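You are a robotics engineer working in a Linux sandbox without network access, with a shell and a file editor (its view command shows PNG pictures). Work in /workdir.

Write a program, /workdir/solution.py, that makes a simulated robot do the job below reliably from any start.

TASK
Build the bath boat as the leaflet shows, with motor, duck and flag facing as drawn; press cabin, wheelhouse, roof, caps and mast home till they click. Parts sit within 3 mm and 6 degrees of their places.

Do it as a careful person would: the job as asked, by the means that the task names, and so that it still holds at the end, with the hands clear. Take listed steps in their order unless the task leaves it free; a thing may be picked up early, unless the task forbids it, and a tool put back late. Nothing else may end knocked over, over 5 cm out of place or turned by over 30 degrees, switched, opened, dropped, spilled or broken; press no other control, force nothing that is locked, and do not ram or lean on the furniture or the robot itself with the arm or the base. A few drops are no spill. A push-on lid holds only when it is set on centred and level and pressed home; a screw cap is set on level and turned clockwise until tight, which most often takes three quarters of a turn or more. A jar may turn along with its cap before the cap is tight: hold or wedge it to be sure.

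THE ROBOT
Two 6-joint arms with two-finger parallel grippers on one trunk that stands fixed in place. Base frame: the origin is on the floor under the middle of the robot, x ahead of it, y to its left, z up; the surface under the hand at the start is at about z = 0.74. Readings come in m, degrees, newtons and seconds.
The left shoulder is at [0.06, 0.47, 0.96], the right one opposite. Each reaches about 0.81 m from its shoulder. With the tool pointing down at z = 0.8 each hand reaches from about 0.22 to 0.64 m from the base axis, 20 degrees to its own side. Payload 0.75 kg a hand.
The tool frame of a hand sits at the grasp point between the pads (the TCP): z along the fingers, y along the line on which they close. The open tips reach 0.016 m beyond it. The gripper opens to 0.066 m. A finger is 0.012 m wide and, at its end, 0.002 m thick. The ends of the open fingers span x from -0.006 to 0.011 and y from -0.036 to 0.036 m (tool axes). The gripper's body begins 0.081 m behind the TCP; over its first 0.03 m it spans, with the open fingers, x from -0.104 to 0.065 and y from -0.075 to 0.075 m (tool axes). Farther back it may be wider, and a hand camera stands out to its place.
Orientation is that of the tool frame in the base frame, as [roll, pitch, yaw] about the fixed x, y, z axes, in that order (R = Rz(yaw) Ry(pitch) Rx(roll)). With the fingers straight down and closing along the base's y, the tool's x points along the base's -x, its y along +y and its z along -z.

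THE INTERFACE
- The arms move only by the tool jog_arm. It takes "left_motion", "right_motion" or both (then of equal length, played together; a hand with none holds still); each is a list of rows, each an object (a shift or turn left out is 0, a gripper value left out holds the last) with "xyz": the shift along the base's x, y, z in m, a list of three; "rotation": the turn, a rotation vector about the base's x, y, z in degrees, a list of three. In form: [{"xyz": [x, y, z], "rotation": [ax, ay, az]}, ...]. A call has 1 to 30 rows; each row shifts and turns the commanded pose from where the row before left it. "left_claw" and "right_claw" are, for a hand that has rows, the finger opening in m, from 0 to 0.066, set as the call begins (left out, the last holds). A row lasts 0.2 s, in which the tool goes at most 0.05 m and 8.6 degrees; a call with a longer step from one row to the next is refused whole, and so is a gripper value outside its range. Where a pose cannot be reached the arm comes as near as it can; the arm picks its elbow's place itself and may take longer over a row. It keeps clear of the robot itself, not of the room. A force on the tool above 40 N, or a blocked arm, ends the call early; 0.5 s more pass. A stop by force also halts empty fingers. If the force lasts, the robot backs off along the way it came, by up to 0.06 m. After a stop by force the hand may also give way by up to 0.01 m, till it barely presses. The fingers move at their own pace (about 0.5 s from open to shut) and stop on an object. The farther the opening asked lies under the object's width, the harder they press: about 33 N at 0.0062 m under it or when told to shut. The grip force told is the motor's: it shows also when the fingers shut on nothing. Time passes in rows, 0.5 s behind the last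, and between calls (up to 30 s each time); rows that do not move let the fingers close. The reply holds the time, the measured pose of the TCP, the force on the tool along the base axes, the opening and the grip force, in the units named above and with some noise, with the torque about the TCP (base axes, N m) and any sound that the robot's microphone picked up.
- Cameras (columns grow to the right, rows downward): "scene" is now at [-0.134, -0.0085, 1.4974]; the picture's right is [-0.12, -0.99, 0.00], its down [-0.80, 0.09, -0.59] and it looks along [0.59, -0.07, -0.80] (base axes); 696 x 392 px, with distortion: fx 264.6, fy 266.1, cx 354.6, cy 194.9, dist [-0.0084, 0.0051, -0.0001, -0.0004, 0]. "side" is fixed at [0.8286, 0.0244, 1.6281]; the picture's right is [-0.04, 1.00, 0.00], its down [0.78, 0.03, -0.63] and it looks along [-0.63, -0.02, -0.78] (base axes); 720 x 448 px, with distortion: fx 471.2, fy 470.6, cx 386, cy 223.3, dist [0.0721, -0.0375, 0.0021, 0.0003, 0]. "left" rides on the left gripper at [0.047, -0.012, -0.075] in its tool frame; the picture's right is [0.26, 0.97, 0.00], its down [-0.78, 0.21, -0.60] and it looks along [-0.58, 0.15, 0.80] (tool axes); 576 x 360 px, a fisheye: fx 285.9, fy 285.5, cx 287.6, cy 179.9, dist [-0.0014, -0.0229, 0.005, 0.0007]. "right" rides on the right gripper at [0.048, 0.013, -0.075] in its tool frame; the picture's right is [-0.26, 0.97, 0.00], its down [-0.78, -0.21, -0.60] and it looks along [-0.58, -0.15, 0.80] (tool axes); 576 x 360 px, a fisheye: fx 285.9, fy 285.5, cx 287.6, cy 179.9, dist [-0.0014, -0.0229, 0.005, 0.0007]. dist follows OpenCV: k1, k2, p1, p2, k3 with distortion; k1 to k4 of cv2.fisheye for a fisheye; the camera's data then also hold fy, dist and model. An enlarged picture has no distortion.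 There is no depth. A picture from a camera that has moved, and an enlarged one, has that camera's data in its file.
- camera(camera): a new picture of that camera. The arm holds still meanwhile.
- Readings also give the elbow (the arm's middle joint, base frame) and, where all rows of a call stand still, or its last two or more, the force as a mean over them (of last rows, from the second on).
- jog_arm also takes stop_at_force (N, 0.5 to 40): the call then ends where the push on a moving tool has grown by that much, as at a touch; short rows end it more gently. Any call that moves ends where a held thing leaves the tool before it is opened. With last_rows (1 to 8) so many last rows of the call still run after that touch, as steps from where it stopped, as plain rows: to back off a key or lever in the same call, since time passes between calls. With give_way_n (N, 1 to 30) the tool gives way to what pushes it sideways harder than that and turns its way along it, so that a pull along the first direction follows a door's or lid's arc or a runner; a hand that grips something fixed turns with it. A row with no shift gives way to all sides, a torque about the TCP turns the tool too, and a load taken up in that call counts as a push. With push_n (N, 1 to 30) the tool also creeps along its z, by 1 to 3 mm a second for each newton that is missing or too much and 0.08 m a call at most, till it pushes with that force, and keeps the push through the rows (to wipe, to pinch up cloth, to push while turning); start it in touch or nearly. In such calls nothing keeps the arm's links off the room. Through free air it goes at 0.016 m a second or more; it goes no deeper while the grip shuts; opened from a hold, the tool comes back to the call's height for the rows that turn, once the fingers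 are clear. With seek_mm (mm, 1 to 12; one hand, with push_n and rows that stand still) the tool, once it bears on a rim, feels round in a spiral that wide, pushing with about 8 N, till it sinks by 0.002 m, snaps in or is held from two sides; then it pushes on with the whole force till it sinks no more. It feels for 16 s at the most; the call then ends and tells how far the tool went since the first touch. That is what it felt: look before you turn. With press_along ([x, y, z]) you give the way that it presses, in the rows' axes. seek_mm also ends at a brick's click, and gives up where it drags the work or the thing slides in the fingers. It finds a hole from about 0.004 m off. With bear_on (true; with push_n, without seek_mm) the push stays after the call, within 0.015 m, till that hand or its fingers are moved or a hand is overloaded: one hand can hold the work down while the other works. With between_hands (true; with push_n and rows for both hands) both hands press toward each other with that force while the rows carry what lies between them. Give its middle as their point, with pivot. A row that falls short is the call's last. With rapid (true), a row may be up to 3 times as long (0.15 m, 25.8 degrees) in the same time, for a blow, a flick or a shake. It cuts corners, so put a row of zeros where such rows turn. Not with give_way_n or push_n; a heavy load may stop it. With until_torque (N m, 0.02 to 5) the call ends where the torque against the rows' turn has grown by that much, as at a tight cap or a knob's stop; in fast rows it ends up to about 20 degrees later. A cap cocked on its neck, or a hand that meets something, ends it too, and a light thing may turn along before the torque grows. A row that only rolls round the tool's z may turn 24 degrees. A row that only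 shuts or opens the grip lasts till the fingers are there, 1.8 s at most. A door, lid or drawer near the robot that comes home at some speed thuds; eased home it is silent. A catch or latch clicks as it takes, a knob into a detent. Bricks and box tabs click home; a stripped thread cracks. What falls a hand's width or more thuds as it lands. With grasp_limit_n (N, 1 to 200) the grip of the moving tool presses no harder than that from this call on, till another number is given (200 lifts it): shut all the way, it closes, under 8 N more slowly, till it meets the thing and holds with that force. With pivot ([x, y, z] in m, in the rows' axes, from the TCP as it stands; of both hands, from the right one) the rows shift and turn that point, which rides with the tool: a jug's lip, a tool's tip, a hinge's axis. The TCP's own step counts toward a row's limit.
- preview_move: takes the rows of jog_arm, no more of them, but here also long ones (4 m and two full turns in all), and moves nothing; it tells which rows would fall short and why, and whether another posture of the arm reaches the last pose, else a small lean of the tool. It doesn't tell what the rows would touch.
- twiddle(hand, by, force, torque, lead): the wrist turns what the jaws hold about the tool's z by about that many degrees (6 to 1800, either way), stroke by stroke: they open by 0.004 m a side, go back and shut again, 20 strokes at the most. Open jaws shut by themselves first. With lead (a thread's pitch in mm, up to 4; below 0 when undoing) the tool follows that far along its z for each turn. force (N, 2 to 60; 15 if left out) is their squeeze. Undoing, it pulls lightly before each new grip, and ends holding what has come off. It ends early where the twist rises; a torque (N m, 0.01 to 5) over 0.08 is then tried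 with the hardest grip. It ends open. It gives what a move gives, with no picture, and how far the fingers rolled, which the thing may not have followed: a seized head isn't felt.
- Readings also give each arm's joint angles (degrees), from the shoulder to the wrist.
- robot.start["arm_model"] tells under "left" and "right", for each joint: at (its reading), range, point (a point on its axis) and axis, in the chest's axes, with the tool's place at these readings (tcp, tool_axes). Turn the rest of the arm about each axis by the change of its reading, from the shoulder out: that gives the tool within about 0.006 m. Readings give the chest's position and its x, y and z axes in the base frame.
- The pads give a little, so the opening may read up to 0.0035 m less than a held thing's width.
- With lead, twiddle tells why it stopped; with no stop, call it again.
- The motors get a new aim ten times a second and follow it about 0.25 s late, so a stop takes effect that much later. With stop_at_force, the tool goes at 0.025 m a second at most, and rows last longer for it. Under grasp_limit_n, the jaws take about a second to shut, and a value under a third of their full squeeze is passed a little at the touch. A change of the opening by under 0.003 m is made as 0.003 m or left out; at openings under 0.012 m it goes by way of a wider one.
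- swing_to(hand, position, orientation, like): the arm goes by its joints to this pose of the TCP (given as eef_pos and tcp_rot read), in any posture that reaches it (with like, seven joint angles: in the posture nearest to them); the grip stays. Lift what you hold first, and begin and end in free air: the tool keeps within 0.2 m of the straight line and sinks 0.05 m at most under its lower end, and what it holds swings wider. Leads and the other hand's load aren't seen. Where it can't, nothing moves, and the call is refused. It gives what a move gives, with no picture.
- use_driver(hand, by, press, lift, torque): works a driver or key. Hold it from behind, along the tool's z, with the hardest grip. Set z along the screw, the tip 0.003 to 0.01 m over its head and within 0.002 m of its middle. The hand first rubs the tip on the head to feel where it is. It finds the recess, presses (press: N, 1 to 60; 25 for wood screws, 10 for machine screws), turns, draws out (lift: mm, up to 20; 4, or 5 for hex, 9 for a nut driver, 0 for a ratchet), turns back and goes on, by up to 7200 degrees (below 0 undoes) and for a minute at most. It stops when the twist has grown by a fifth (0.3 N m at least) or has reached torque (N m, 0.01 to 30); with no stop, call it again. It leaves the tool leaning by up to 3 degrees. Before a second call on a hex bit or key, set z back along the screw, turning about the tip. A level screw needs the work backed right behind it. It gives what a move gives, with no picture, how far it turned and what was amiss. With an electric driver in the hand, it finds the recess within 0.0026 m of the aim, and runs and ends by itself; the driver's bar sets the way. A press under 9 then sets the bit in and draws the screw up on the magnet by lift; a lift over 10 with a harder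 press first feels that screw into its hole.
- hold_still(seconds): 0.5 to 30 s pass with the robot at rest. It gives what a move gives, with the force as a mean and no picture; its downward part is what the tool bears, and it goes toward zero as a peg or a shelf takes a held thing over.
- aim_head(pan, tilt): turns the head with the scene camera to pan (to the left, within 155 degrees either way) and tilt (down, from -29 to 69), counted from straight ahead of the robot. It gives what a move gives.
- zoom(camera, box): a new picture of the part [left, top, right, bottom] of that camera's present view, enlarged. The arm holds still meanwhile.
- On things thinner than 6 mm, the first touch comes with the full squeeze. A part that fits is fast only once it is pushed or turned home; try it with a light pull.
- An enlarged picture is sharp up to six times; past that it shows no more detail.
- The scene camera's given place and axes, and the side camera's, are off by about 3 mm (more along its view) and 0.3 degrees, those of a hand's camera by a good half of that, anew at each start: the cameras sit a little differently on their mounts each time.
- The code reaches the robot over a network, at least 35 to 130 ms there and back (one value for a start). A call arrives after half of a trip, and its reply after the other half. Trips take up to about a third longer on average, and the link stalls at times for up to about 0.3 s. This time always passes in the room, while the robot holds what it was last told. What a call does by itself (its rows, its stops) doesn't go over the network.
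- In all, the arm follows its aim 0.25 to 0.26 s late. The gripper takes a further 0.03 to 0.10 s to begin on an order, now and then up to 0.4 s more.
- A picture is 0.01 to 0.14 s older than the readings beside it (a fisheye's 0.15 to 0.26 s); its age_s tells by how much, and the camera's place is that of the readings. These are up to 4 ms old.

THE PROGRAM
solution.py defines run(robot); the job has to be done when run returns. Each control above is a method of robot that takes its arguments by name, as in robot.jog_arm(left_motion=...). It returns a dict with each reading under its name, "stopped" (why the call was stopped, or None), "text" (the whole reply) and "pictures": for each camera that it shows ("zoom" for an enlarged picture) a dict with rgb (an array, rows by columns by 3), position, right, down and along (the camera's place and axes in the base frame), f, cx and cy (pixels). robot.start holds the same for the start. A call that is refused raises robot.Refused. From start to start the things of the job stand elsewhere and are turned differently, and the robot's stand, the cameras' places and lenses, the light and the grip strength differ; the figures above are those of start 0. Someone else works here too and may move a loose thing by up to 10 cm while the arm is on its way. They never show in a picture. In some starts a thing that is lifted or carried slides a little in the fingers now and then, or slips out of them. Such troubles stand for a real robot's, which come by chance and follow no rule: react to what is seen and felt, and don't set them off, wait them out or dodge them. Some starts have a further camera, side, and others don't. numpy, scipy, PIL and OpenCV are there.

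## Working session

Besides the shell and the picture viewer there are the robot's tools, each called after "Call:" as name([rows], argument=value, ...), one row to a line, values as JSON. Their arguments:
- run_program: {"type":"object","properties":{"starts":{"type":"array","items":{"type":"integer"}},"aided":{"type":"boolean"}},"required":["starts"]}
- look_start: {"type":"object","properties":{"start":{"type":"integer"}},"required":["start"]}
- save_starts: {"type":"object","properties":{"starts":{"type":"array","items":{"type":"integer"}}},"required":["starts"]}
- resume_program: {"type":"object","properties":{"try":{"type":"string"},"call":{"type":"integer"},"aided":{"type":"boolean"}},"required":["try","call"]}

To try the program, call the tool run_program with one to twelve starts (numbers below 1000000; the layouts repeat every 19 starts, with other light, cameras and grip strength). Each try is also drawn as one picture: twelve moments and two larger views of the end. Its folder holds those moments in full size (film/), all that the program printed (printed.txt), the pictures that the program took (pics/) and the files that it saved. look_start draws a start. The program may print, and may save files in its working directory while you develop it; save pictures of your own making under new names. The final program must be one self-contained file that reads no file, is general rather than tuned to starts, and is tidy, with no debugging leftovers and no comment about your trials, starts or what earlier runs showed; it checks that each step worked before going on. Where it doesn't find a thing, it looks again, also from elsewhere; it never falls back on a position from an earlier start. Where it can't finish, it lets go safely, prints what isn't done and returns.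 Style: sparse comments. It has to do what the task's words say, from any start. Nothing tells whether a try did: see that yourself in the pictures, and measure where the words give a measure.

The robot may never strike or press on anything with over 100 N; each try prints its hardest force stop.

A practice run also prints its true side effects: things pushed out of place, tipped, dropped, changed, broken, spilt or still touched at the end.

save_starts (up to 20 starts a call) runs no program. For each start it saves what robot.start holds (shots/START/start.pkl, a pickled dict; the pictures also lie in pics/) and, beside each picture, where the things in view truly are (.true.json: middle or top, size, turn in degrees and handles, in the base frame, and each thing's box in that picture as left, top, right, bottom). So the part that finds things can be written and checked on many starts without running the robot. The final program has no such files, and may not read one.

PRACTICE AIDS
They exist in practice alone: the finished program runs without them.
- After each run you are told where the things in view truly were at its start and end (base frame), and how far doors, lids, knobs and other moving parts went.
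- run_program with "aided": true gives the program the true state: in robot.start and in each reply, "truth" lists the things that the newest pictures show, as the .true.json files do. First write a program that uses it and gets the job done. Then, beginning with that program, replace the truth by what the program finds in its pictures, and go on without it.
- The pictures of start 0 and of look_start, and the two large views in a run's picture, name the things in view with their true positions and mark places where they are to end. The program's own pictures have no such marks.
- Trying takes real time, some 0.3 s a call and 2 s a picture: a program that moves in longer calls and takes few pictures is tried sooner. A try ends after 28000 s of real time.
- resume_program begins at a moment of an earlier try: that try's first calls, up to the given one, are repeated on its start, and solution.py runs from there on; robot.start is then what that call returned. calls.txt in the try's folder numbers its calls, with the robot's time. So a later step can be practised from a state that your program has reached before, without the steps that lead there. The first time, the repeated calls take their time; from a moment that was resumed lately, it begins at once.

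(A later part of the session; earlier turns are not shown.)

```bash
cd /workdir; sed -n 1187,1670p runs/048_start123/log.txt | cut -c1-220 | head -330
```

```text
[485] STEP 6 wheelhouse call 485
[485] SITS wheelhouse False [-52.4, -116.0, -60.6] [-31.6, -86.0, -31.0]
[485] PLAN wheelhouse left final False cost 9.0 lean 0->0 w34 goal [0.29, 0.221, 0.765]  t 0
[485] PICK wheelhouse
[486]   l go p[0.3239, -0.0253, 0.8889] off [1.1, -0.6, 7.4] [-0.5, -0.5, 0.0] F [4, -7, -3] w65.8  q [-61, 50, 44, -4, 87, -88]
[487]   l go p[0.3107, 0.1006, 0.8858] off [1.1, -1.1, 4.4] [-0.7, 0.3, 0.1] F [8, -12, -1] w65.8  q [-55, 24, 91, -4, 64, -43]
[488]   l go p[0.3059, 0.1022, 0.8253] off [-3.8, 0.4, 0.3] [-0.3, 0.3, -0.1] F [2, -3, 4] w65.8  q [-55, 29, 95, -4, 55, -43]
[488]   LOOK 78 l ['wheelhouse']
[489]     fit hull         ok  e0.43 p0.7 n300 m1 [0.3, 0.3, 0.1] [-0.1, -0.1, 0.2]
[489]     fit wheelhouse   ok  e0.49 p-0.3 n300 m0 [-0.2, 0.4, -0.3] [-0.5, 0.0, 0.4]
[489]     = wheelhouse at [0.315, 0.1025, 0.765] yaw -101.1 tilt 90.0 sd [0.3, 0.3, 0.4] [0.3, 0.2, 0.4]
[490]   l go p[0.3078, 0.1034, 0.8153] off [-1.4, 1.2, -1.7] [0.3, 0.5, -0.2] F [-2, 3, 3] w65.8  q -+++--
[490]       miss [1.5, -1.3, 1.7] [-0.5, -0.0, 0.4] 
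[491]   l grip 44.0 -> 43.7 F [0, 0, 3] 0.1
[492]   l go p[0.31, 0.1021, 0.8063] off [1.0, -0.3, -0.8] [-0.1, -0.3, 0.2] F [-1, 1, 3] w43.7  q -++---
[492]       miss [-1.0, 0.5, 0.7] [-0.4, 0.5, 0.1] 
[492]   LOOK 79 l ['wheelhouse']
[493]     fit hull         ok  e0.40 p0.9 n290 m0 [0.0, 0.2, 0.2] [-0.0, -0.0, -0.0]
[493]     fit wheelhouse   ok  e0.45 p-0.2 n300 m0 [0.0, -0.1, 0.1] [-0.1, 0.1, -0.0]
[493]     = wheelhouse at [0.315, 0.1024, 0.765] yaw -110.3 tilt 90.0 sd [0.3, 0.2, 0.3] [0.2, 0.2, 0.3]
[494]   l go p[0.3091, 0.1032, 0.8008] off [0.5, 0.4, 1.8] [-0.1, -0.2, -0.2] F [2, -3, 4] w43.7  q -++---
[494]       miss [-0.5, -0.3, -1.8] [-0.2, 0.7, 0.1] 
[495]   l go p[0.3073, 0.1044, 0.7884] off [-1.1, 1.1, -0.8] [0.2, 0.2, 0.2] F [-1, 0, 4] w43.7  q -++--0
[495]       miss [1.1, -1.1, 0.8] [-0.7, 0.2, -0.2] 
[496]   l go p[0.3095, 0.1045, 0.779] off [1.3, 0.7, -0.4] [-0.0, 0.1, 0.1] F [-1, 0, 4] w43.7  q +++--+
[496]       miss [-1.2, -0.6, 0.4] [-0.3, -0.3, -0.1] 
[497]   l go p[0.3092, 0.104, 0.7754] off [0.9, -0.1, 1.0] [-0.1, -0.3, -0.1] F [1, -3, 4] w43.7  q +++--+
[497]       miss [-1.1, 0.2, -1.0] [-0.1, -0.4, -0.3] 
[498]   l go p[0.3079, 0.1049, 0.7729] off [-0.2, 0.8, -1.5] [0.0, 0.4, 0.2] F [0, 1, 2] w43.7  q -++++-
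[498]       miss [0.2, -0.7, 1.5] [-0.4, -0.6, -0.2] 
[499]   l go p[0.3075, 0.1038, 0.7735] off [-0.7, -0.1, -0.7] [0.1, -0.2, -0.2] F [-7, 10, 2] w43.7  q -+-++-
[499]       miss [0.6, 0.3, 1.0] [-0.7, -0.2, 0.2] 
[500]   l grip 0.0 -> 32.8 F [-5, 7, 3] 28.1
[501]   l go p[0.3075, 0.1033, 0.7782] off [-0.1, -0.2, -0.1] [-0.0, 0.1, 0.1] F [-6, 10, 2] w32.8  q -+-+++
[501]       miss [0.1, 0.3, 2.1] [-0.8, -0.6, -0.1] 
[502]   l go p[0.3082, 0.1032, 0.7945] off [0.4, -0.3, 0.3] [0.4, 0.2, 0.0] F [-1, 2, -7] w32.8  q 0-0+0+
[502]       miss [-0.6, 0.4, -0.2] [-1.0, -0.6, -0.1] 
[502] SETDOWN wheelhouse
[503]   l go p[0.3094, 0.1013, 0.8208] off [1.3, -1.8, 1.5] [-0.5, -0.4, -0.0] F [-1, 2, -7] w32.8  q [-55, 30, 93, -3, 57, -44]
[504]   l go p[0.2959, 0.2028, 0.8231] off [2.2, -0.8, 4.0] [-0.3, 1.6, 0.2] F [7, -8, -4] w32.8  q [-47, 17, 116, -5, 47, 41]
[505]   l go p[0.2922, 0.2026, 0.8056] off [-1.6, -0.8, 1.3] [-0.2, 0.3, -0.3] F [2, -2, 5] w32.8  q [-48, 19, 118, -4, 43, 40]
[505]   LOOK 80 l ['wheelhouse']
[506]     fit hull         ok  e0.55 p0.6 n291 m4 [-0.2, -1.7, 0.1] [-0.2, 0.1, 0.1]
[506]     fit deck         ok  e0.49 p1.7 n300 m2 [0.5, -0.1, -0.7] [-0.1, -0.1, 0.0]
[506]     fit wheelhouse   ok  e0.46 p0.3 n300 m3 [0.2, -0.2, 1.3] [-0.4, 0.5, -0.1]
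[506]     = wheelhouse at [0.2924, 0.1952, 0.7972] yaw -145.5 tilt 89.5 sd [0.2, 0.3, 0.5] [0.4, 0.4, 0.4]
[506]     in hand [-0.6, 0.3, -0.9] [0.5, -0.8, 0.1] offset [2.2, -4.9, 32.2] tilt 0.9
[507]   l go p[0.2914, 0.2053, 0.7935] off [-0.6, 0.2, 0.2] [-0.3, 0.2, -0.0] F [3, -2, 4] w32.8  q -+++--
[507]       miss [0.8, -0.1, -0.2] [0.3, -0.2, 0.0] h 20.2
[508]   l go p[0.2903, 0.207, 0.7849] off [-0.8, 0.8, -0.5] [0.3, -0.1, -0.1] F [2, -2, 4] w32.8  q -++0--
[508]       miss [0.7, -0.9, 0.5] [-0.3, 0.1, 0.1] h 11.5
[508]   LOOK 81 l ['wheelhouse']
[509]     fit hull         ok  e0.58 p0.8 n285 m6 [-0.2, -1.8, 0.0] [-0.1, 0.1, 0.1]
[509]     fit deck         ok  e0.57 p1.5 n300 m1 [0.1, -0.2, -0.3] [-0.0, -0.1, -0.0]
[509]     fit wheelhouse   ok  e0.45 p0.3 n300 m0 [-0.1, 0.2, 0.4] [0.0, 0.0, 0.2]
[509]     = wheelhouse at [0.2906, 0.1998, 0.7767] yaw 70.0 tilt 90.3 sd [0.2, 0.3, 0.4] [0.3, 0.4, 0.4]
[509]     in hand [-0.5, 0.1, -1.1] [0.5, -0.7, -0.1] offset [0.7, -0.1, 11.8] tilt 0.3
[510]   l go p[0.2892, 0.2071, 0.7756] off [-0.5, -0.2, -0.5] [-0.0, 0.2, 0.2] F [2, -3, 4] w32.8 T q -++--+
[510]       miss [0.7, 0.3, 0.5] [-0.1, -0.0, -0.0] h 2.5
[511]   l go p[0.2902, 0.2077, 0.7735] off [0.5, 0.3, 0.3] [0.0, -0.1, 0.1] F [1, -1, 6] w32.8 T q -+++--
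[511]       miss [-0.5, -0.2, -0.3] [-0.2, 0.1, -0.0] h 0.3
[511]   RELEASE at 0.3
[512]   l grip 44.0 -> 44.0 F [2, -3, 4] 0.1
[513]   l go p[0.2893, 0.2082, 0.7811] off [-0.3, 0.6, 0.0] [-0.0, 0.0, 0.0] F [4, -4, -7] w44.0  q --0++-
[513]       miss [0.3, -0.6, -0.1] [0.1, 0.0, -0.0] 
[514]   l go p[0.2888, 0.2092, 0.8024] off [-0.5, 1.4, -0.9] [0.3, 0.3, -0.3] F [2, -2, -7] w44.0  q --+++-
[514]       miss [0.5, -1.6, 0.7] [0.2, 0.2, 0.2] 
[515]   l grip 66.0 -> 65.8 F [1, -1, -6] 0.0
[515]   LOOK 82 l ['wheelhouse']
[516]     fit hull         ok  e0.51 p0.9 n300 m2 [0.3, -0.0, 0.4] [-0.1, 0.0, 0.2]
[516]     fit wheelhouse   ok  e0.57 p1.2 n300 m1 [0.4, 0.5, 0.0] [-0.2, 0.1, 0.1]
[516]     fit deck         ok  e0.52 p1.5 n300 m2 [0.2, 0.7, -0.2] [0.1, -0.0, -0.1]
[516]     = wheelhouse at [0.2903, 0.2004, 0.765] yaw -108.3 tilt 89.9 sd [0.3, 0.3, 0.3] [0.2, 0.3, 0.4]
[516] SITS wheelhouse False [-71.9, -215.4, -59.8] [-88.6, 20.1, -20.1]
[516] PLAN wheelhouse left final True cost 6.3 lean 60->30 w34 goal [0.318, -0.025, 0.805]  t 0
[516] SITS wheelhouse False [-71.9, -215.4, -59.8] [-88.6, 20.1, -20.1]
[516] PICK wheelhouse
[517]   l go p[0.2931, 0.207, 0.8559] off [4.1, -2.0, 0.6] [-0.2, -0.3, 0.3] F [-2, 1, -7] w65.8  q [-48, 11, 117, -2, 50, 39]
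[518]   l go p[0.2942, 0.2013, 0.8515] off [1.9, -1.0, -4.2] [1.6, -2.9, -2.7] F [-6, 13, 3] w65.8  q [-63, 46, 80, 25, 108, -159]
[519]   l go p[0.291, 0.2031, 0.8195] off [-1.3, 0.2, -0.9] [0.4, -0.6, -0.4] F [-5, 10, 4] w65.8  q [-62, 50, 80, 22, 105, -160]
[519]   LOOK 83 l ['wheelhouse']
[520]     fit wheelhouse   ok  e0.45 p-0.3 n300 m0 [-0.0, 0.1, -0.0] [0.0, 0.0, 0.0]
[520]     = wheelhouse at [0.2903, 0.2006, 0.765] yaw -73.7 tilt 90.0 sd [0.2, 0.5, 0.3] [0.2, 0.3, 0.4]
[521]   l go p[0.2932, 0.2042, 0.8132] off [1.1, 0.8, 0.9] [0.1, -0.2, 0.4] F [-6, 10, 4] w65.8  q ++---+
[521]       miss [-1.1, -0.8, -0.9] [-0.1, 0.2, -0.4] 
[522]   l grip 44.0 -> 44.0 F [-4, 7, 4] 0.0
[523]   l go p[0.2919, 0.2032, 0.8023] off [0.1, -0.7, 0.0] [-0.2, -0.2, -0.1] F [-3, 6, 4] w44.0  q ++----
[523]       miss [-0.2, 0.8, 0.0] [0.5, -0.1, -0.4] 
[523]   LOOK 84 l ['wheelhouse']
[524]     fit wheelhouse   ok  e0.43 p-0.4 n300 m1 [0.1, -0.2, 0.3] [0.0, 0.1, -0.0]
[524]     = wheelhouse at [0.2903, 0.2005, 0.765] yaw -110.2 tilt 90.0 sd [0.2, 0.4, 0.2] [0.2, 0.2, 0.3]
[525]   l go p[0.2915, 0.204, 0.7943] off [0.1, -0.2, -0.1] [-0.1, -0.0, -0.1] F [-4, 8, 5] w44.0  q ++----
[525]       miss [-0.2, 0.2, 0.1] [0.3, -0.1, -0.2] 
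[526]   l go p[0.291, 0.2054, 0.7864] off [-0.0, 0.8, 0.2] [0.0, -0.0, -0.0] F [-4, 8, 4] w44.0  q ++----
[526]       miss [-0.0, -0.8, -0.2] [0.1, -0.2, -0.3] 
[527]   l go p[0.2897, 0.2047, 0.7784] off [-1.0, -0.3, 0.3] [0.2, 0.2, 0.2] F [-6, 10, 5] w44.0  q ++----
[527]       miss [1.0, 0.3, -0.3] [0.0, -0.4, -0.6] 
[528]   l go p[0.2913, 0.2045, 0.7725] off [0.9, -0.7, -0.6] [-0.1, -0.2, -0.1] F [-3, 6, 4] w44.0  q ++-+--
[528]       miss [-0.9, 0.7, 0.6] [0.2, 0.0, -0.3] 
[529]   l go p[0.291, 0.2047, 0.7726] off [0.5, -0.4, -0.4] [-0.2, -0.0, -0.1] F [-1, 2, 2] w44.0  q ++--++
[529]       miss [-0.6, 0.5, 0.5] [0.1, -0.1, -0.3] 
[530]   l grip 0.0 -> 32.8 F [-3, 6, 3] 27.5
[531]   l go p[0.2889, 0.2075, 0.7765] off [-1.6, 1.7, -1.3] [0.2, 0.2, 0.1] F [-5, 9, 3] w32.8  q ++-+++
[531]       miss [1.5, -1.7, 2.4] [-1.2, -0.3, -0.3] 
[532]   l go p[0.2909, 0.2034, 0.795] off [0.5, -2.1, 2.4] [-0.0, -0.1, -0.2] F [-1, 2, -6] w32.8  q +-00++
[532]       miss [-0.5, 2.3, -2.1] [-1.0, -0.1, -0.5] 
[532] PUT wheelhouse
[533]   l go p[0.2924, 0.2025, 0.8911] off [1.5, -1.0, -0.7] [-0.4, -0.0, -0.1] F [1, -1, -6] w32.8  q [-61, 42, 78, 23, 114, -155]
[535]   l go p[0.3118, -0.0307, 0.8865] off [-0.4, -1.2, -4.9] [0.1, 2.4, 0.9] F [-7, 21, -1] w32.8  q [-71, 53, 43, 23, 89, 78]
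[536]   l go p[0.3106, -0.0276, 0.8509] off [-1.6, 2.2, -5.7] [0.5, 0.7, -0.1] F [3, -8, 3] w32.8  q [-72, 53, 50, 25, 82, 75]
[536]   LOOK 85 l ['wheelhouse', 'hull', 'deck']
[537]     fit hull         ok  e0.51 p1.5 n228 m3 [0.4, 0.7, -0.3] [0.3, -0.2, -0.2]
[537]     fit deck         ok  e0.48 p1.7 n300 m0 [0.1, 0.2, 0.0] [-0.0, 0.1, 0.1]
[537]     fit wheelhouse   ok  e0.60 p0.6 n300 m2 [-0.3, -0.3, -1.0] [0.2, 0.3, 0.2]
[537]     = hull at [0.3411, -0.0149, 0.7631] yaw -152.7 tilt 0.0 sd [0.3, 0.3, 0.4] [0.1, 0.1, 0.1]
[537]     = deck at [0.349, -0.01, 0.8079] yaw -154.4 tilt 0.3 sd [0.2, 0.2, 0.4] [0.1, 0.1, 0.2]
[537]     = wheelhouse at [0.3172, -0.0249, 0.8558] yaw 25.7 tilt 1.1 sd [0.2, 0.2, 0.5] [0.3, 0.3, 0.3]
[537]     in hand [-0.5, -0.1, -0.1] [0.4, 0.2, 0.0] offset [-1.5, -0.1, 29.8] tilt 1.2
[538]   l go p[0.3118, -0.0288, 0.8504] off [0.2, -0.8, 2.1] [-0.1, 0.2, 0.0] F [2, -7, 3] w32.8  q -+++--
[538]       miss [-0.1, 0.7, -1.9] [-0.2, -0.2, -0.2] h 28.9
[539]   l go p[0.3105, -0.0269, 0.8386] off [-1.1, 1.0, -2.8] [0.3, 0.4, -0.4] F [2, -9, 2] w32.8  q -+++--
[539]       miss [1.2, -1.0, 2.9] [-0.3, -0.5, 0.4] h 17.1
[539]   LOOK 86 l ['wheelhouse', 'hull', 'deck']
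[540]     fit hull         ok  e0.53 p1.5 n198 m2 [-0.3, 0.3, -0.0] [0.1, -0.1, -0.1]
[540]     fit deck         ok  e0.42 p1.6 n300 m2 [-0.1, 0.3, 0.1] [-0.0, 0.2, 0.1]
[540]     fit wheelhouse   ok  e0.60 p0.6 n300 m0 [0.0, -0.1, -0.3] [0.0, 0.0, 0.0]
[540]     = hull at [0.3411, -0.0149, 0.7631] yaw -152.8 tilt 0.0 sd [0.2, 0.2, 0.3] [0.1, 0.1, 0.1]
[540]     = deck at [0.349, -0.01, 0.8079] yaw -154.4 tilt 0.3 sd [0.2, 0.2, 0.3] [0.1, 0.1, 0.2]
[540]     = wheelhouse at [0.3174, -0.0239, 0.843] yaw 25.2 tilt 0.5 sd [0.2, 0.2, 0.4] [0.3, 0.3, 0.3]
[540]     in hand [-0.6, -0.0, 0.0] [0.4, 0.1, -0.0] offset [-1.1, 0.8, 17.0] tilt 0.6
[541]   l go p[0.3123, -0.0284, 0.8391] off [0.8, -0.6, 2.4] [-0.2, -0.3, -0.0] F [-1, 1, 3] w32.8  q -+++--
[541]       miss [-0.8, 0.7, -2.4] [0.3, 0.2, 0.0] h 17.4
[542]   l go p[0.3114, -0.0286, 0.836] off [-0.1, -0.8, 3.4] [-0.3, -0.2, 0.0] F [0, 0, 3] w32.8  q 0++---
[542]       miss [0.1, 0.9, -3.4] [0.3, 0.1, -0.1] h 14.4
[542]   LOOK 87 l ['wheelhouse', 'hull', 'deck']
[543]     fit hull         ok  e0.51 p1.5 n195 m2 [-0.1, -0.2, 0.3] [0.1, -0.2, 0.1]
[543]     fit deck         ok  e0.42 p1.5 n300 m2 [0.2, -0.1, 0.2] [0.0, 0.2, -0.1]
[543]     fit wheelhouse   ok  e0.62 p0.6 n300 m0 [0.0, -0.0, -0.1] [-0.0, 0.0, 0.0]
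[543]     = hull at [0.3411, -0.0149, 0.7631] yaw -152.7 tilt 0.0 sd [0.2, 0.2, 0.3] [0.1, 0.1, 0.1]
[543]     = deck at [0.349, -0.01, 0.8079] yaw -154.4 tilt 0.3 sd [0.2, 0.2, 0.3] [0.1, 0.1, 0.1]
[543]     = wheelhouse at [0.3183, -0.0253, 0.8401] yaw 25.7 tilt 0.6 sd [0.2, 0.2, 0.4] [0.3, 0.3, 0.3]
[543]     in hand [-0.7, -0.0, 0.1] [0.4, 0.1, -0.1] offset [-0.1, -0.9, 14.2] tilt 0.3
[543]   ENGAGE entry 6.0
[544]   l go p[0.3112, -0.0275, 0.8312] off [-0.4, 0.3, 1.0] [-0.3, -0.1, 0.2] F [2, -6, 3] w32.8  q 0+0+-0
[544]       miss [0.4, -0.2, -1.0] [0.2, 0.1, -0.2] h 9.5
[545]   l go p[0.3116, -0.0279, 0.8293] off [0.1, -0.2, 0.1] [-0.2, -0.0, 0.1] F [1, -2, 3] w32.8  q 0+0+-+
[545]       miss [-0.0, 0.3, -0.1] [0.3, 0.1, 0.1] h 7.6
[546]   l go p[0.3113, -0.027, 0.8235] off [-0.3, 0.7, 0.3] [0.1, -0.0, -0.2] F [-1, 2, 3] w32.8 T q 0+-+--
[546]       miss [0.3, -0.7, -0.3] [-0.0, 0.1, 0.3] h 1.8
[546]   ENGAGED aside [0. 0. 0.]
[547]   l go p[0.3117, -0.0275, 0.8227] off [0.2, 0.3, 1.0] [0.0, -0.1, -0.2] F [-4, 12, 5] w32.8 T q 0+-00-
[547]       miss [-0.2, -0.2, -1.0] [0.0, 0.2, 0.3] h 1.0
[547]   DRAG [0.2, 0.2, 1.0]
[547]   LOOK 88 l ['wheelhouse', 'hull', 'deck']
[548]     fit hull         ok  e0.53 p1.4 n183 m1 [-0.2, -0.2, 0.1] [0.2, -0.0, 0.2]
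[548]     fit deck         ok  e0.48 p1.6 n300 m2 [0.2, 0.2, 0.4] [-0.3, 0.0, -0.5]
[548]     fit wheelhouse   ok  e0.63 p0.5 n300 m0 [-0.0, 0.0, -0.1] [0.2, 0.1, 0.0]
[548]     = hull at [0.3411, -0.0148, 0.7631] yaw -152.5 tilt 0.0 sd [0.3, 0.2, 0.3] [0.1, 0.1, 0.2]
[548]     = deck at [0.3493, -0.0098, 0.8079] yaw -154.8 tilt 0.3 sd [0.2, 0.2, 0.3] [0.1, 0.1, 0.2]
[548]     = wheelhouse at [0.3185, -0.0243, 0.8268] yaw 25.3 tilt 0.2 sd [0.2, 0.2, 0.5] [0.4, 0.4, 0.3]
[548]     in hand [-0.7, -0.1, 0.1] [0.6, 0.1, 0.0] offset [-0.0, -0.1, 0.8] tilt 0.2
[549]   press 10 [-0.2, -1.9, 10.4] h 0.6 ([0.3, -0.2, 0.6], [-0.4, 0.3, -0.3]) w32.8 
[550]   press 16 [2.5, -10.2, 18.0] h 0.2 ([0.4, -0.3, 0.2], [-0.4, 0.5, -0.0]) w32.8 
[551]   press 21 [-2.9, 10.6, 18.0] h 0.2 ([0.1, 0.1, 0.2], [-0.5, 0.7, -0.0]) w32.8 
[552]    TEXT None ["left hand out of reach, approached as far as the arm can: row 2 (row 2: the arm would meet the robot's body; short by 0.005 m and 1.0 degrees)", 'heard: snap']
[552] TROUBLE out of reach
[553]   l go p[0.3111, -0.0272, 0.8207] off [0.0, 0.1, -0.1] [0.0, 0.0, -0.1] F [-3, 12, 19] w32.8  q [-73, 54, 54, 28, 78, 71]
[554]   l go p[0.3079, -0.0218, 0.8222] off [-3.4, 5.4, -18.5] [1.8, 1.3, 0.2] F [-2, 8, 1] w32.8  q +--0++
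[555]   l grip 0.0 -> 32.8 F [-2, 7, 1] 27.7
[556]   l go p[0.3032, -0.0131, 0.8976] off [-4.9, 8.7, -24.6] [2.4, 1.6, 0.3] F [-1, 2, -7] w32.8  q [-72, 49, 48, 25, 91, 79]
[557]   l go p[0.2449, 0.47, 1.0807] off [-4.5, 10.1, 1.1] [-1.1, -5.0, -1.6] F [7, 0, 5] w32.8  q [2, -36, 118, -5, 93, 1]
[567] SITS wheelhouse False [-135.7, -481.1, 256.7] [9.5, 33.6, -25.9]
[567] PLAN wheelhouse left final False cost 5.1 lean 5->30 w34 goal [0.29, 0.2, 0.748] hold t 0
[567] SETDOWN wheelhouse
[568]   l go p[0.2871, 0.1741, 0.8752] off [-10.4, -14.9, -19.6] [1.4, -1.1, -0.2] F [-7, 10, -1] w32.8  q [-54, 32, 85, 1, 92, 2]
[569]   l go p[0.2971, 0.1844, 0.7897] off [-0.2, -4.7, -5.1] [-0.1, -0.1, -0.7] F [2, -3, 3] w32.8  q [-52, 40, 89, 1, 80, 5]
[569]   LOOK 89 l ['wheelhouse']
[570]     fit wheelhouse   ok  e0.58 p0.7 n300 m1 [-0.0, 0.1, 0.2] [-0.6, -0.4, -0.0]
[570]     = wheelhouse at [0.2935, 0.191, 0.794] yaw 119.2 tilt 0.8 sd [0.2, 0.2, 0.4] [0.3, 0.4, 0.3]
[570]     in hand [-0.8, -0.1, -0.0] [0.6, -0.5, -0.0] offset [3.7, -9.2, 25.0] tilt 0.8
[571]   l go p[0.2963, 0.188, 0.7831] off [0.4, -2.7, -1.4] [-0.1, -0.0, -0.4] F [2, -3, 3] w32.8  q ++++--
[571]       miss [-0.4, 2.7, 1.5] [0.0, 0.1, 0.5] h 18.5
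[572]   l go p[0.2956, 0.1927, 0.7755] off [0.7, 0.8, -1.1] [0.1, -0.0, 0.1] F [2, -2, 3] w32.8  q +++0--
[572]       miss [-0.7, -0.8, 1.1] [-0.2, 0.1, 0.0] h 10.9
[572]   LOOK 90 l ['wheelhouse']
[573]     fit wheelhouse   ok  e0.58 p0.6 n300 m0 [-0.0, -0.0, 0.1] [-0.1, -0.0, -0.0]
[573]     = wheelhouse at [0.292, 0.1992, 0.7799] yaw 119.9 tilt 0.2 sd [0.2, 0.2, 0.4] [0.3, 0.4, 0.3]
[573]     in hand [-0.8, -0.1, -0.1] [0.5, -0.6, 0.0] offset [2.0, -0.7, 10.9] tilt 0.2
[574]   l go p[0.2958, 0.1931, 0.7724] off [2.0, -0.2, 4.9] [-0.1, 0.1, -0.4] F [3, -2, 14] w32.8 T q 0++---
[574]       miss [-2.0, 0.2, -4.9] [0.1, -0.1, 0.3] h 7.9
[575]   l go p[0.2957, 0.1931, 0.7724] off [1.9, -0.2, 4.9] [-0.2, 0.1, -0.3] F [4, -1, 15] w32.8 T q -++---
[575]       miss [-1.9, 0.2, -4.9] [0.1, -0.1, 0.3] h 7.9
[576]   l go p[0.2956, 0.1931, 0.7724] off [1.8, -0.2, 4.9] [-0.1, 0.0, -0.4] F [6, -3, 15] w32.8 T q -++---
[576]       miss [-1.9, 0.2, -4.9] [0.1, -0.0, 0.3] h 7.9
[576]   RELEASE at 7.9
[577]   l grip 44.0 -> 43.4 F [3, 0, 10] 0.0
[578]   l go p[0.295, 0.1927, 0.7777] off [-0.9, -0.4, -0.3] [0.1, 0.0, -0.2] F [-7, 9, 2] w44.0  q 0+--++
[578]       miss [0.8, 0.4, 1.9] [-1.1, -0.7, 0.0] 
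[579]   l go p[0.2961, 0.1916, 0.8055] off [0.4, -1.3, 4.0] [-0.2, -0.5, 0.1] F [3, -5, -6] w44.0  q +---++
[579]       miss [-0.5, 1.5, -3.8] [-0.7, -0.2, -0.2] 
[580]   l grip 66.0 -> 65.8 F [5, -6, -5] 0.0
[580]   LOOK 91 l ['wheelhouse']
[581]     fit hull         BAD e0.09 p-0.9 n203 m10 [0.5, -1.7, 2.0] [-0.1, -0.5, -0.6]
[581]     fit hull         ok  e0.32 p1.6 n143 m0 [0.0, -0.0, 0.0] [-0.0, 0.0, 0.1]
[581]     find_again hull True
[581]     fit wheelhouse   ok  e0.62 p0.8 n300 m12 [-0.3, -0.4, 3.7] [0.0, 0.2, -0.0]
[581]     = wheelhouse at [0.2901, 0.2015, 0.7696] yaw 119.1 tilt 0.2 sd [0.3, 0.3, 0.6] [0.3, 0.3, 0.4]
[581] SITS wheelhouse False [-77.3, -212.7, -55.1] [-0.5, 0.1, 2.1]
[581] PLAN wheelhouse left final True cost 1.8 lean 0->0 w34 goal [0.318, -0.023, 0.805]  t 0
[581] SITS wheelhouse False [-77.3, -212.7, -55.1] [-0.5, 0.1, 2.1]
[581] PICK wheelhouse
[582]   l go p[0.2932, 0.1968, 0.8494] off [-2.3, 3.3, 0.8] [0.2, -0.1, 0.5] F [2, -2, -5] w65.8  q [-51, 32, 89, 1, 89, 4]
[583]   l go p[0.2944, 0.1997, 0.8459] off [-0.6, -1.5, -2.9] [-0.0, -2.3, -1.9] F [7, -9, -2] w65.8  q [-49, 12, 117, -2, 48, -80]
[584]   l go p[0.2949, 0.2006, 0.8324] off [-0.1, -1.0, -1.2] [0.2, -0.4, -0.4] F [-7, 7, 2] w65.8  q [-48, 15, 116, -3, 48, -80]
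[584]   LOOK 92 l ['wheelhouse']
[585]     fit wheelhouse   ok  e0.65 p0.8 n300 m0 [-0.1, -0.1, 0.4] [0.0, 0.0, -0.0]
[585]     = wheelhouse at [0.2897, 0.202, 0.7692] yaw 119.3 tilt 0.3 sd [0.3, 0.3, 0.6] [0.3, 0.2, 0.4]
[586]   l go p[0.2956, 0.2015, 0.8242] off [1.1, -0.5, -1.0] [0.0, -0.1, -0.2] F [-6, 6, 3] w65.8  q ++---+
[586]       miss [-1.1, 0.5, 1.0] [-0.3, -0.1, 0.2] 
[587]   l grip 44.0 -> 44.0 F [-5, 4, 2] 0.1
[588]   l go p[0.2945, 0.2016, 0.8146] off [0.1, -0.6, -0.6] [-0.2, 0.1, 0.1] F [-4, 6, 3] w44.0  q -+-+--
[588]       miss [-0.1, 0.7, 0.5] [-0.7, -0.9, -0.1] 
[588]   LOOK 93 l ['wheelhouse']
[589]     fit wheelhouse   ok  e0.60 p0.5 n300 m4 [-0.4, -0.5, 1.8] [0.1, 0.2, -0.0]
[589]     = wheelhouse at [0.2894, 0.2021, 0.7692] yaw 119.3 tilt 0.4 sd [0.2, 0.2, 0.5] [0.2, 0.2, 0.3]
[590]   l go p[0.2948, 0.2008, 0.8082] off [0.7, -1.6, 1.3] [-0.3, -0.3, 0.0] F [-2, 3, 4] w44.0  q 0+0+-0
[590]       miss [-0.9, 1.9, -0.9] [-0.7, -0.8, -0.1] 
[591]   l go p[0.2925, 0.2033, 0.806] off [-1.6, 0.8, -1.0] [0.4, 0.6, 0.1] F [-7, 7, 1] w44.0  q 0+0++0
[591]       miss [1.5, -0.7, 1.2] [-1.6, -1.6, -0.1] 
[592]   l go p[0.2944, 0.2023, 0.8055] off [0.2, -0.1, -0.4] [0.1, -0.1, 0.2] F [-4, 4, 3] w44.0  q 0+0+-+
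[592]       miss [-0.5, 0.3, 1.8] [-1.5, -1.0, -0.0] 
[593]   l go p[0.2958, 0.2005, 0.7948] off [2.5, -2.5, -0.8] [-0.2, -0.2, 0.1] F [2, -2, 4] w44.0  q 0++--+
[593]       miss [-2.4, 2.7, 0.9] [0.1, 0.3, -0.1] 
[594]   l go p[0.2937, 0.2023, 0.7835] off [0.6, -1.1, -0.7] [-0.2, -0.1, 0.1] F [2, -3, 4] w44.0  q 0++--+
[594]       miss [-0.5, 1.2, 0.8] [0.2, 0.2, 0.0] 
[595]   l go p[0.2934, 0.2034, 0.7723] off [0.6, -0.4, -0.4] [-0.1, -0.0, -0.1] F [2, -3, 4] w44.0  q 0+++--
[595]       miss [-0.5, 0.4, 0.5] [-0.0, 0.1, 0.2] 
[596]   l go p[0.2924, 0.2044, 0.7675] off [-0.4, 0.4, -0.2] [0.1, 0.1, 0.2] F [0, 0, 4] w44.0  q 0++---
[596]       miss [0.4, -0.4, 0.2] [-0.3, -0.2, -0.2] 
[597]   l grip 0.0 -> 32.8 F [-3, 3, 5] 27.7
[598]   l go p[0.2913, 0.2056, 0.7739] off [-1.0, 0.9, 0.4] [0.3, 0.2, 0.0] F [5, -5, -7] w32.8  q 0-+-++
[598]       miss [0.9, -0.9, -0.5] [-0.3, -0.1, -0.0] 
[599]   l go p[0.2924, 0.2051, 0.7883] off [0.1, 0.5, 0.8] [0.1, -0.1, -0.1] F [5, -6, -7] w32.8  q +-++++
[599]       miss [-0.1, -0.5, -0.9] [0.1, 0.4, 0.1] 
[599] PUT wheelhouse
[600]   l go p[0.2876, 0.2104, 0.9006] off [-5.0, 5.3, 5.3] [-0.1, 0.0, 0.1] F [0, 1, -7] w32.8  q [-48, 5, 114, -3, 60, -80]
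[601]   l go p[0.3074, -0.0123, 0.8889] off [-8.2, 13.6, -6.5] [4.5, 3.8, -0.3] F [-11, 20, -4] w32.8  q [-61, 48, 45, -5, 91, 89]
[602]   l go p[0.3156, -0.0259, 0.8607] off [0.1, 0.3, 0.4] [0.5, 0.2, -0.4] F [2, -5, 4] w32.8  q [-62, 48, 50, -4, 80, 89]
[602]   LOOK 94 l ['wheelhouse', 'hull', 'deck']
[603]     fit hull         BAD e0.02 p-1.6 n179 m13 [0.4, 6.5, -0.2] [0.2, 0.2, -0.2]
[603]     fit hull         ok  e0.60 p1.5 n181 m6 [-3.5, 13.7, 0.1] [0.2, -0.1, -2.3]
[603]     find_again hull True
[603]     fit funnel       BAD e0.01 p-3.2 n300 m0 [-1.0, 0.1, -0.7] [0.1, 0.1, -0.1]
[603]     fit funnel       BAD e0.00 p-4.0 n9 m66 [-22.7, -1.9, 4.9] [-1.1, 3.8, -3.6]
[603]     find_again funnel False
[603] LOSE funnel
[603]     fit deck         BAD e0.06 p-1.0 n300 m15 [-3.5, -24.6, 1.5] [-0.2, -0.1, -2.7]
[603]     fit deck         BAD e0.06 p-1.0 n300 m14 [-3.7, -25.1, 1.0] [-0.2, -0.2, -3.2]
[603]     find_again deck False
[603]     fit wheelhouse   ok  e0.43 p0.2 n300 m3 [0.4, 0.2, 1.8] [-0.0, 0.0, -0.2]
[603]     = hull at [0.3353, 0.0033, 0.7631] yaw -153.1 tilt 0.0 sd [8.2, 6.8, 1.3] [0.3, 0.2, 3.0]
[603]     = wheelhouse at [0.319, -0.0242, 0.8633] yaw -63.6 tilt 0.4 sd [0.3, 0.3, 0.4] [0.4, 0.3, 0.4]
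[603]     in hand [0.1, -0.0, -1.7] [0.0, -0.1, 0.2] offset [5.3, -15.9, 37.2] tilt 0.5
[603] TROUBLE the boat has shifted
[604]   l grip 0.0 -> 32.8 F [-2, 3, 2] 27.8
[605]   l go p[0.312, -0.0158, 0.9602] off [-0.9, 4.6, 1.5] [-0.1, -0.1, 0.4] F [1, -2, -5] w32.8  q [-61, 43, 40, -4, 95, 89]
[606]   l go p[0.2497, 0.4671, 1.0918] off [0.1, 7.1, 12.2] [-1.7, -4.9, -0.3] F [7, 0, 6] w32.8  q [2, -35, 114, -6, 95, 0]
[616]   search funnel True [0.343, -0.161, 0.758] tilt 0
[616] SITS wheelhouse False [-135.5, -456.7, 271.1] [2.6, 4.3, -25.3]
[616] PLAN wheelhouse left final False cost 4.6 lean 5->0 w34 goal [0.29, 0.21, 0.748] hold t 0
[616] SETDOWN wheelhouse
[617]   l go p[0.2871, 0.1818, 0.8808] off [-8.4, -20.7, -14.8] [0.2, 0.5, -1.1] F [-6, 8, 0] w32.8  q [-51, 11, 111, -4, 58, 8]
[618]   l go p[0.2979, 0.1933, 0.7893] off [2.5, -9.3, -6.3] [-0.3, 0.6, -1.0] F [2, -2, 4] w32.8  q [-48, 22, 115, -4, 42, 11]
[618]   LOOK 95 l ['wheelhouse']
[619]     fit hull         ok  e0.43 p1.4 n300 m1 [0.7, -1.2, -1.0] [0.0, -0.1, 0.1]
[619]     fit wheelhouse   ok  e0.39 p-0.4 n300 m1 [-0.2, 0.2, 0.6] [-0.2, 0.4, -0.3]
[619]     = wheelhouse at [0.2988, 0.1929, 0.7978] yaw 28.8 tilt 1.4 sd [0.2, 0.2, 0.4] [0.3, 0.4, 0.4]
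[619]     in hand [0.1, -0.2, -1.9] [0.4, -0.0, 0.5] offset [8.7, -17.6, 28.8] tilt 1.4
[620]   l go p[0.2959, 0.2017, 0.7852] off [1.5, -2.0, 0.1] [-0.4, -0.1, 0.0] F [2, -3, 3] w32.8  q -+++--
[620]       miss [-1.4, 2.2, 0.4] [-0.1, -0.1, 0.1] h 19.6
[621]   l go p[0.2938, 0.206, 0.7747] off [0.5, 0.8, -2.9] [0.1, 0.3, -0.3] F [2, -3, 4] w32.8  q -+++--
[621]       miss [-0.4, -0.9, 2.9] [-0.2, -0.3, 0.3] h 9.1
[621]   LOOK 96 l ['wheelhouse']
[622]     fit hull         ok  e0.46 p1.3 n285 m1 [0.4, -0.2, 0.2] [-0.1, -0.2, 0.0]
[622]     fit wheelhouse   ok  e0.40 p-0.3 n300 m0 [-0.1, 0.1, 0.3] [-0.1, 0.2, -0.1]
[622]     = wheelhouse at [0.2915, 0.2095, 0.7783] yaw 29.6 tilt 0.5 sd [0.2, 0.2, 0.4] [0.3, 0.4, 0.4]
[622]     in hand [0.2, -0.3, -2.0] [0.6, -0.1, 0.6] offset [1.3, -0.4, 9.3] tilt 0.5
[623]   l go p[0.2943, 0.2068, 0.7716] off [2.0, 0.4, 3.1] [0.1, -0.2, 0.2] F [3, -2, 19] w32.8 T q -++--+
[623]       miss [-2.1, -0.4, -3.2] [-0.1, 0.2, -0.2] h 6.2
[624]   l go p[0.2944, 0.2069, 0.7715] off [2.2, 0.5, 3.1] [-0.3, -0.3, 0.2] F [3, -2, 19] w32.8 T q -++--0
[624]       miss [-2.3, -0.3, -3.1] [0.3, 0.3, -0.2] h 6.1
[625]   l go p[0.2944, 0.2068, 0.7715] off [2.2, 0.3, 3.1] [-0.3, -0.2, 0.3] F [1, 1, 17] w32.8 T q -++---
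[625]       miss [-2.3, -0.2, -3.1] [0.3, 0.3, -0.3] h 6.1
[625]   RELEASE at 6.1
[626]   l grip 44.0 -> 43.7 F [2, 1, 15] 0.1
[627]   l go p[0.2959, 0.2084, 0.7791] off [0.5, 1.2, 0.0] [-0.0, 0.2, 0.0] F [5, -6, -6] w44.0  q --+-++
[627]       miss [-0.4, -1.3, -0.1] [0.1, -0.1, -0.0] 
[628]   l go p[0.296, 0.2101, 0.8026] off [1.0, 3.0, 1.3] [-0.1, -0.4, 0.7] F [7, -6, -6] w44.0  q --0-+0
[628]       miss [-0.9, -3.0, -1.5] [0.7, 0.7, -0.8] 
[629]   l grip 66.0 -> 65.8 F [5, -5, -6] 0.1
[629]   LOOK 97 l ['wheelhouse']
[630]     fit hull         ok  e0.45 p0.9 n300 m1 [-0.2, -0.2, 0.0] [-0.0, -0.2, -0.1]
[630]     fit wheelhouse   BAD e0.32 p0.2 n300 m7 [-0.1, -3.1, -0.1] [0.3, 0.6, -0.0]
[630]     fit wheelhouse   ok  e0.60 p0.4 n300 m0 [-0.1, 0.1, 0.3] [0.0, 0.0, 0.0]
[630]     find_again wheelhouse True
[630]     fit deck         BAD e0.05 p-3.2 n300 m1 [-0.1, 0.3, 0.3] [-0.1, 0.1, 0.1]
[630]     = wheelhouse at [0.2924, 0.2095, 0.7753] yaw 30.7 tilt 0.6 sd [0.3, 0.3, 0.7] [0.4, 0.4, 0.4]
[630] SITS wheelhouse False [-77.8, -206.3, -48.8] [0.2, -0.2, 5.0]
[630] PLAN wheelhouse left final True cost 1.8 lean 1->0 w34 goal [0.312, -0.01, 0.805]  t 0
[630] SITS wheelhouse False [-77.8, -206.3, -48.8] [0.2, -0.2, 5.0]
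[630] PICK wheelhouse
[631]   l go p[0.2928, 0.2186, 0.8558] off [-2.4, 7.8, 1.1] [0.5, -0.4, 0.4] F [-1, 2, -7] w65.8  q [-47, 9, 120, -1, 49, 7]
[632]   l go p[0.2953, 0.2047, 0.8532] off [-0.8, -0.1, -1.4] [0.6, 0.1, 0.4] F [-7, 7, 0] w65.8  q [-48, 12, 116, -3, 51, 9]
[633]   l go p[0.2975, 0.2028, 0.8401] off [1.4, -2.1, 0.7] [-0.0, 0.3, -0.2] F [2, -2, 5] w65.8  q [-47, 14, 116, -4, 49, 11]
[633]   LOOK 98 l ['wheelhouse']
[634]     fit hull         ok  e0.43 p1.0 n300 m1 [0.0, -0.5, -0.3] [-0.1, -0.1, -0.0]
[634]     fit wheelhouse   ok  e0.58 p0.8 n300 m0 [-0.0, -0.3, -0.3] [0.2, 0.3, -0.0]
[634]     fit deck         BAD e0.03 p-3.4 n300 m1 [-0.3, 0.2, 0.3] [-0.1, 0.1, 0.2]
[634]     = wheelhouse at [0.2923, 0.2093, 0.7752] yaw 30.7 tilt 0.5 sd [0.3, 0.3, 0.8] [0.4, 0.5, 0.4]
[635]   l go p[0.2966, 0.204, 0.8293] off [0.7, -0.7, -2.0] [-0.0, 0.1, -0.1] F [2, -2, 4] w65.8  q +++0--
[635]       miss [-0.7, 0.7, 2.0] [0.1, -0.2, -0.0] 
[636]   l grip 44.0 -> 44.0 F [2, -3, 4] 0.1
[637]   l go p[0.2957, 0.2043, 0.8221] off [0.0, -0.6, 0.8] [-0.2, 0.0, 0.1] F [2, -2, 5] w44.0  q 0+++--
[637]       miss [-0.0, 0.6, -0.8] [0.4, -0.3, -0.1] 
[637]   LOOK 99 l ['wheelhouse']
[638]     fit hull         ok  e0.43 p1.1 n300 m1 [0.5, -0.1, -0.5] [-0.0, -0.1, 0.0]
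[638]     fit wheelhouse   ok  e0.61 p0.5 n300 m1 [0.2, 0.2, 0.0] [-0.1, -0.2, -0.0]
[638]     = wheelhouse at [0.2924, 0.2093, 0.7753] yaw 30.7 tilt 0.5 sd [0.2, 0.2, 0.6] [0.3, 0.3, 0.3]
[639]   l go p[0.2959, 0.2044, 0.8127] off [0.5, -0.7, -0.7] [-0.3, -0.1, -0.1] F [3, -1, 5] w44.0  q -+++--
[639]       miss [-0.4, 0.7, 0.8] [0.3, 0.1, 0.1] 
```

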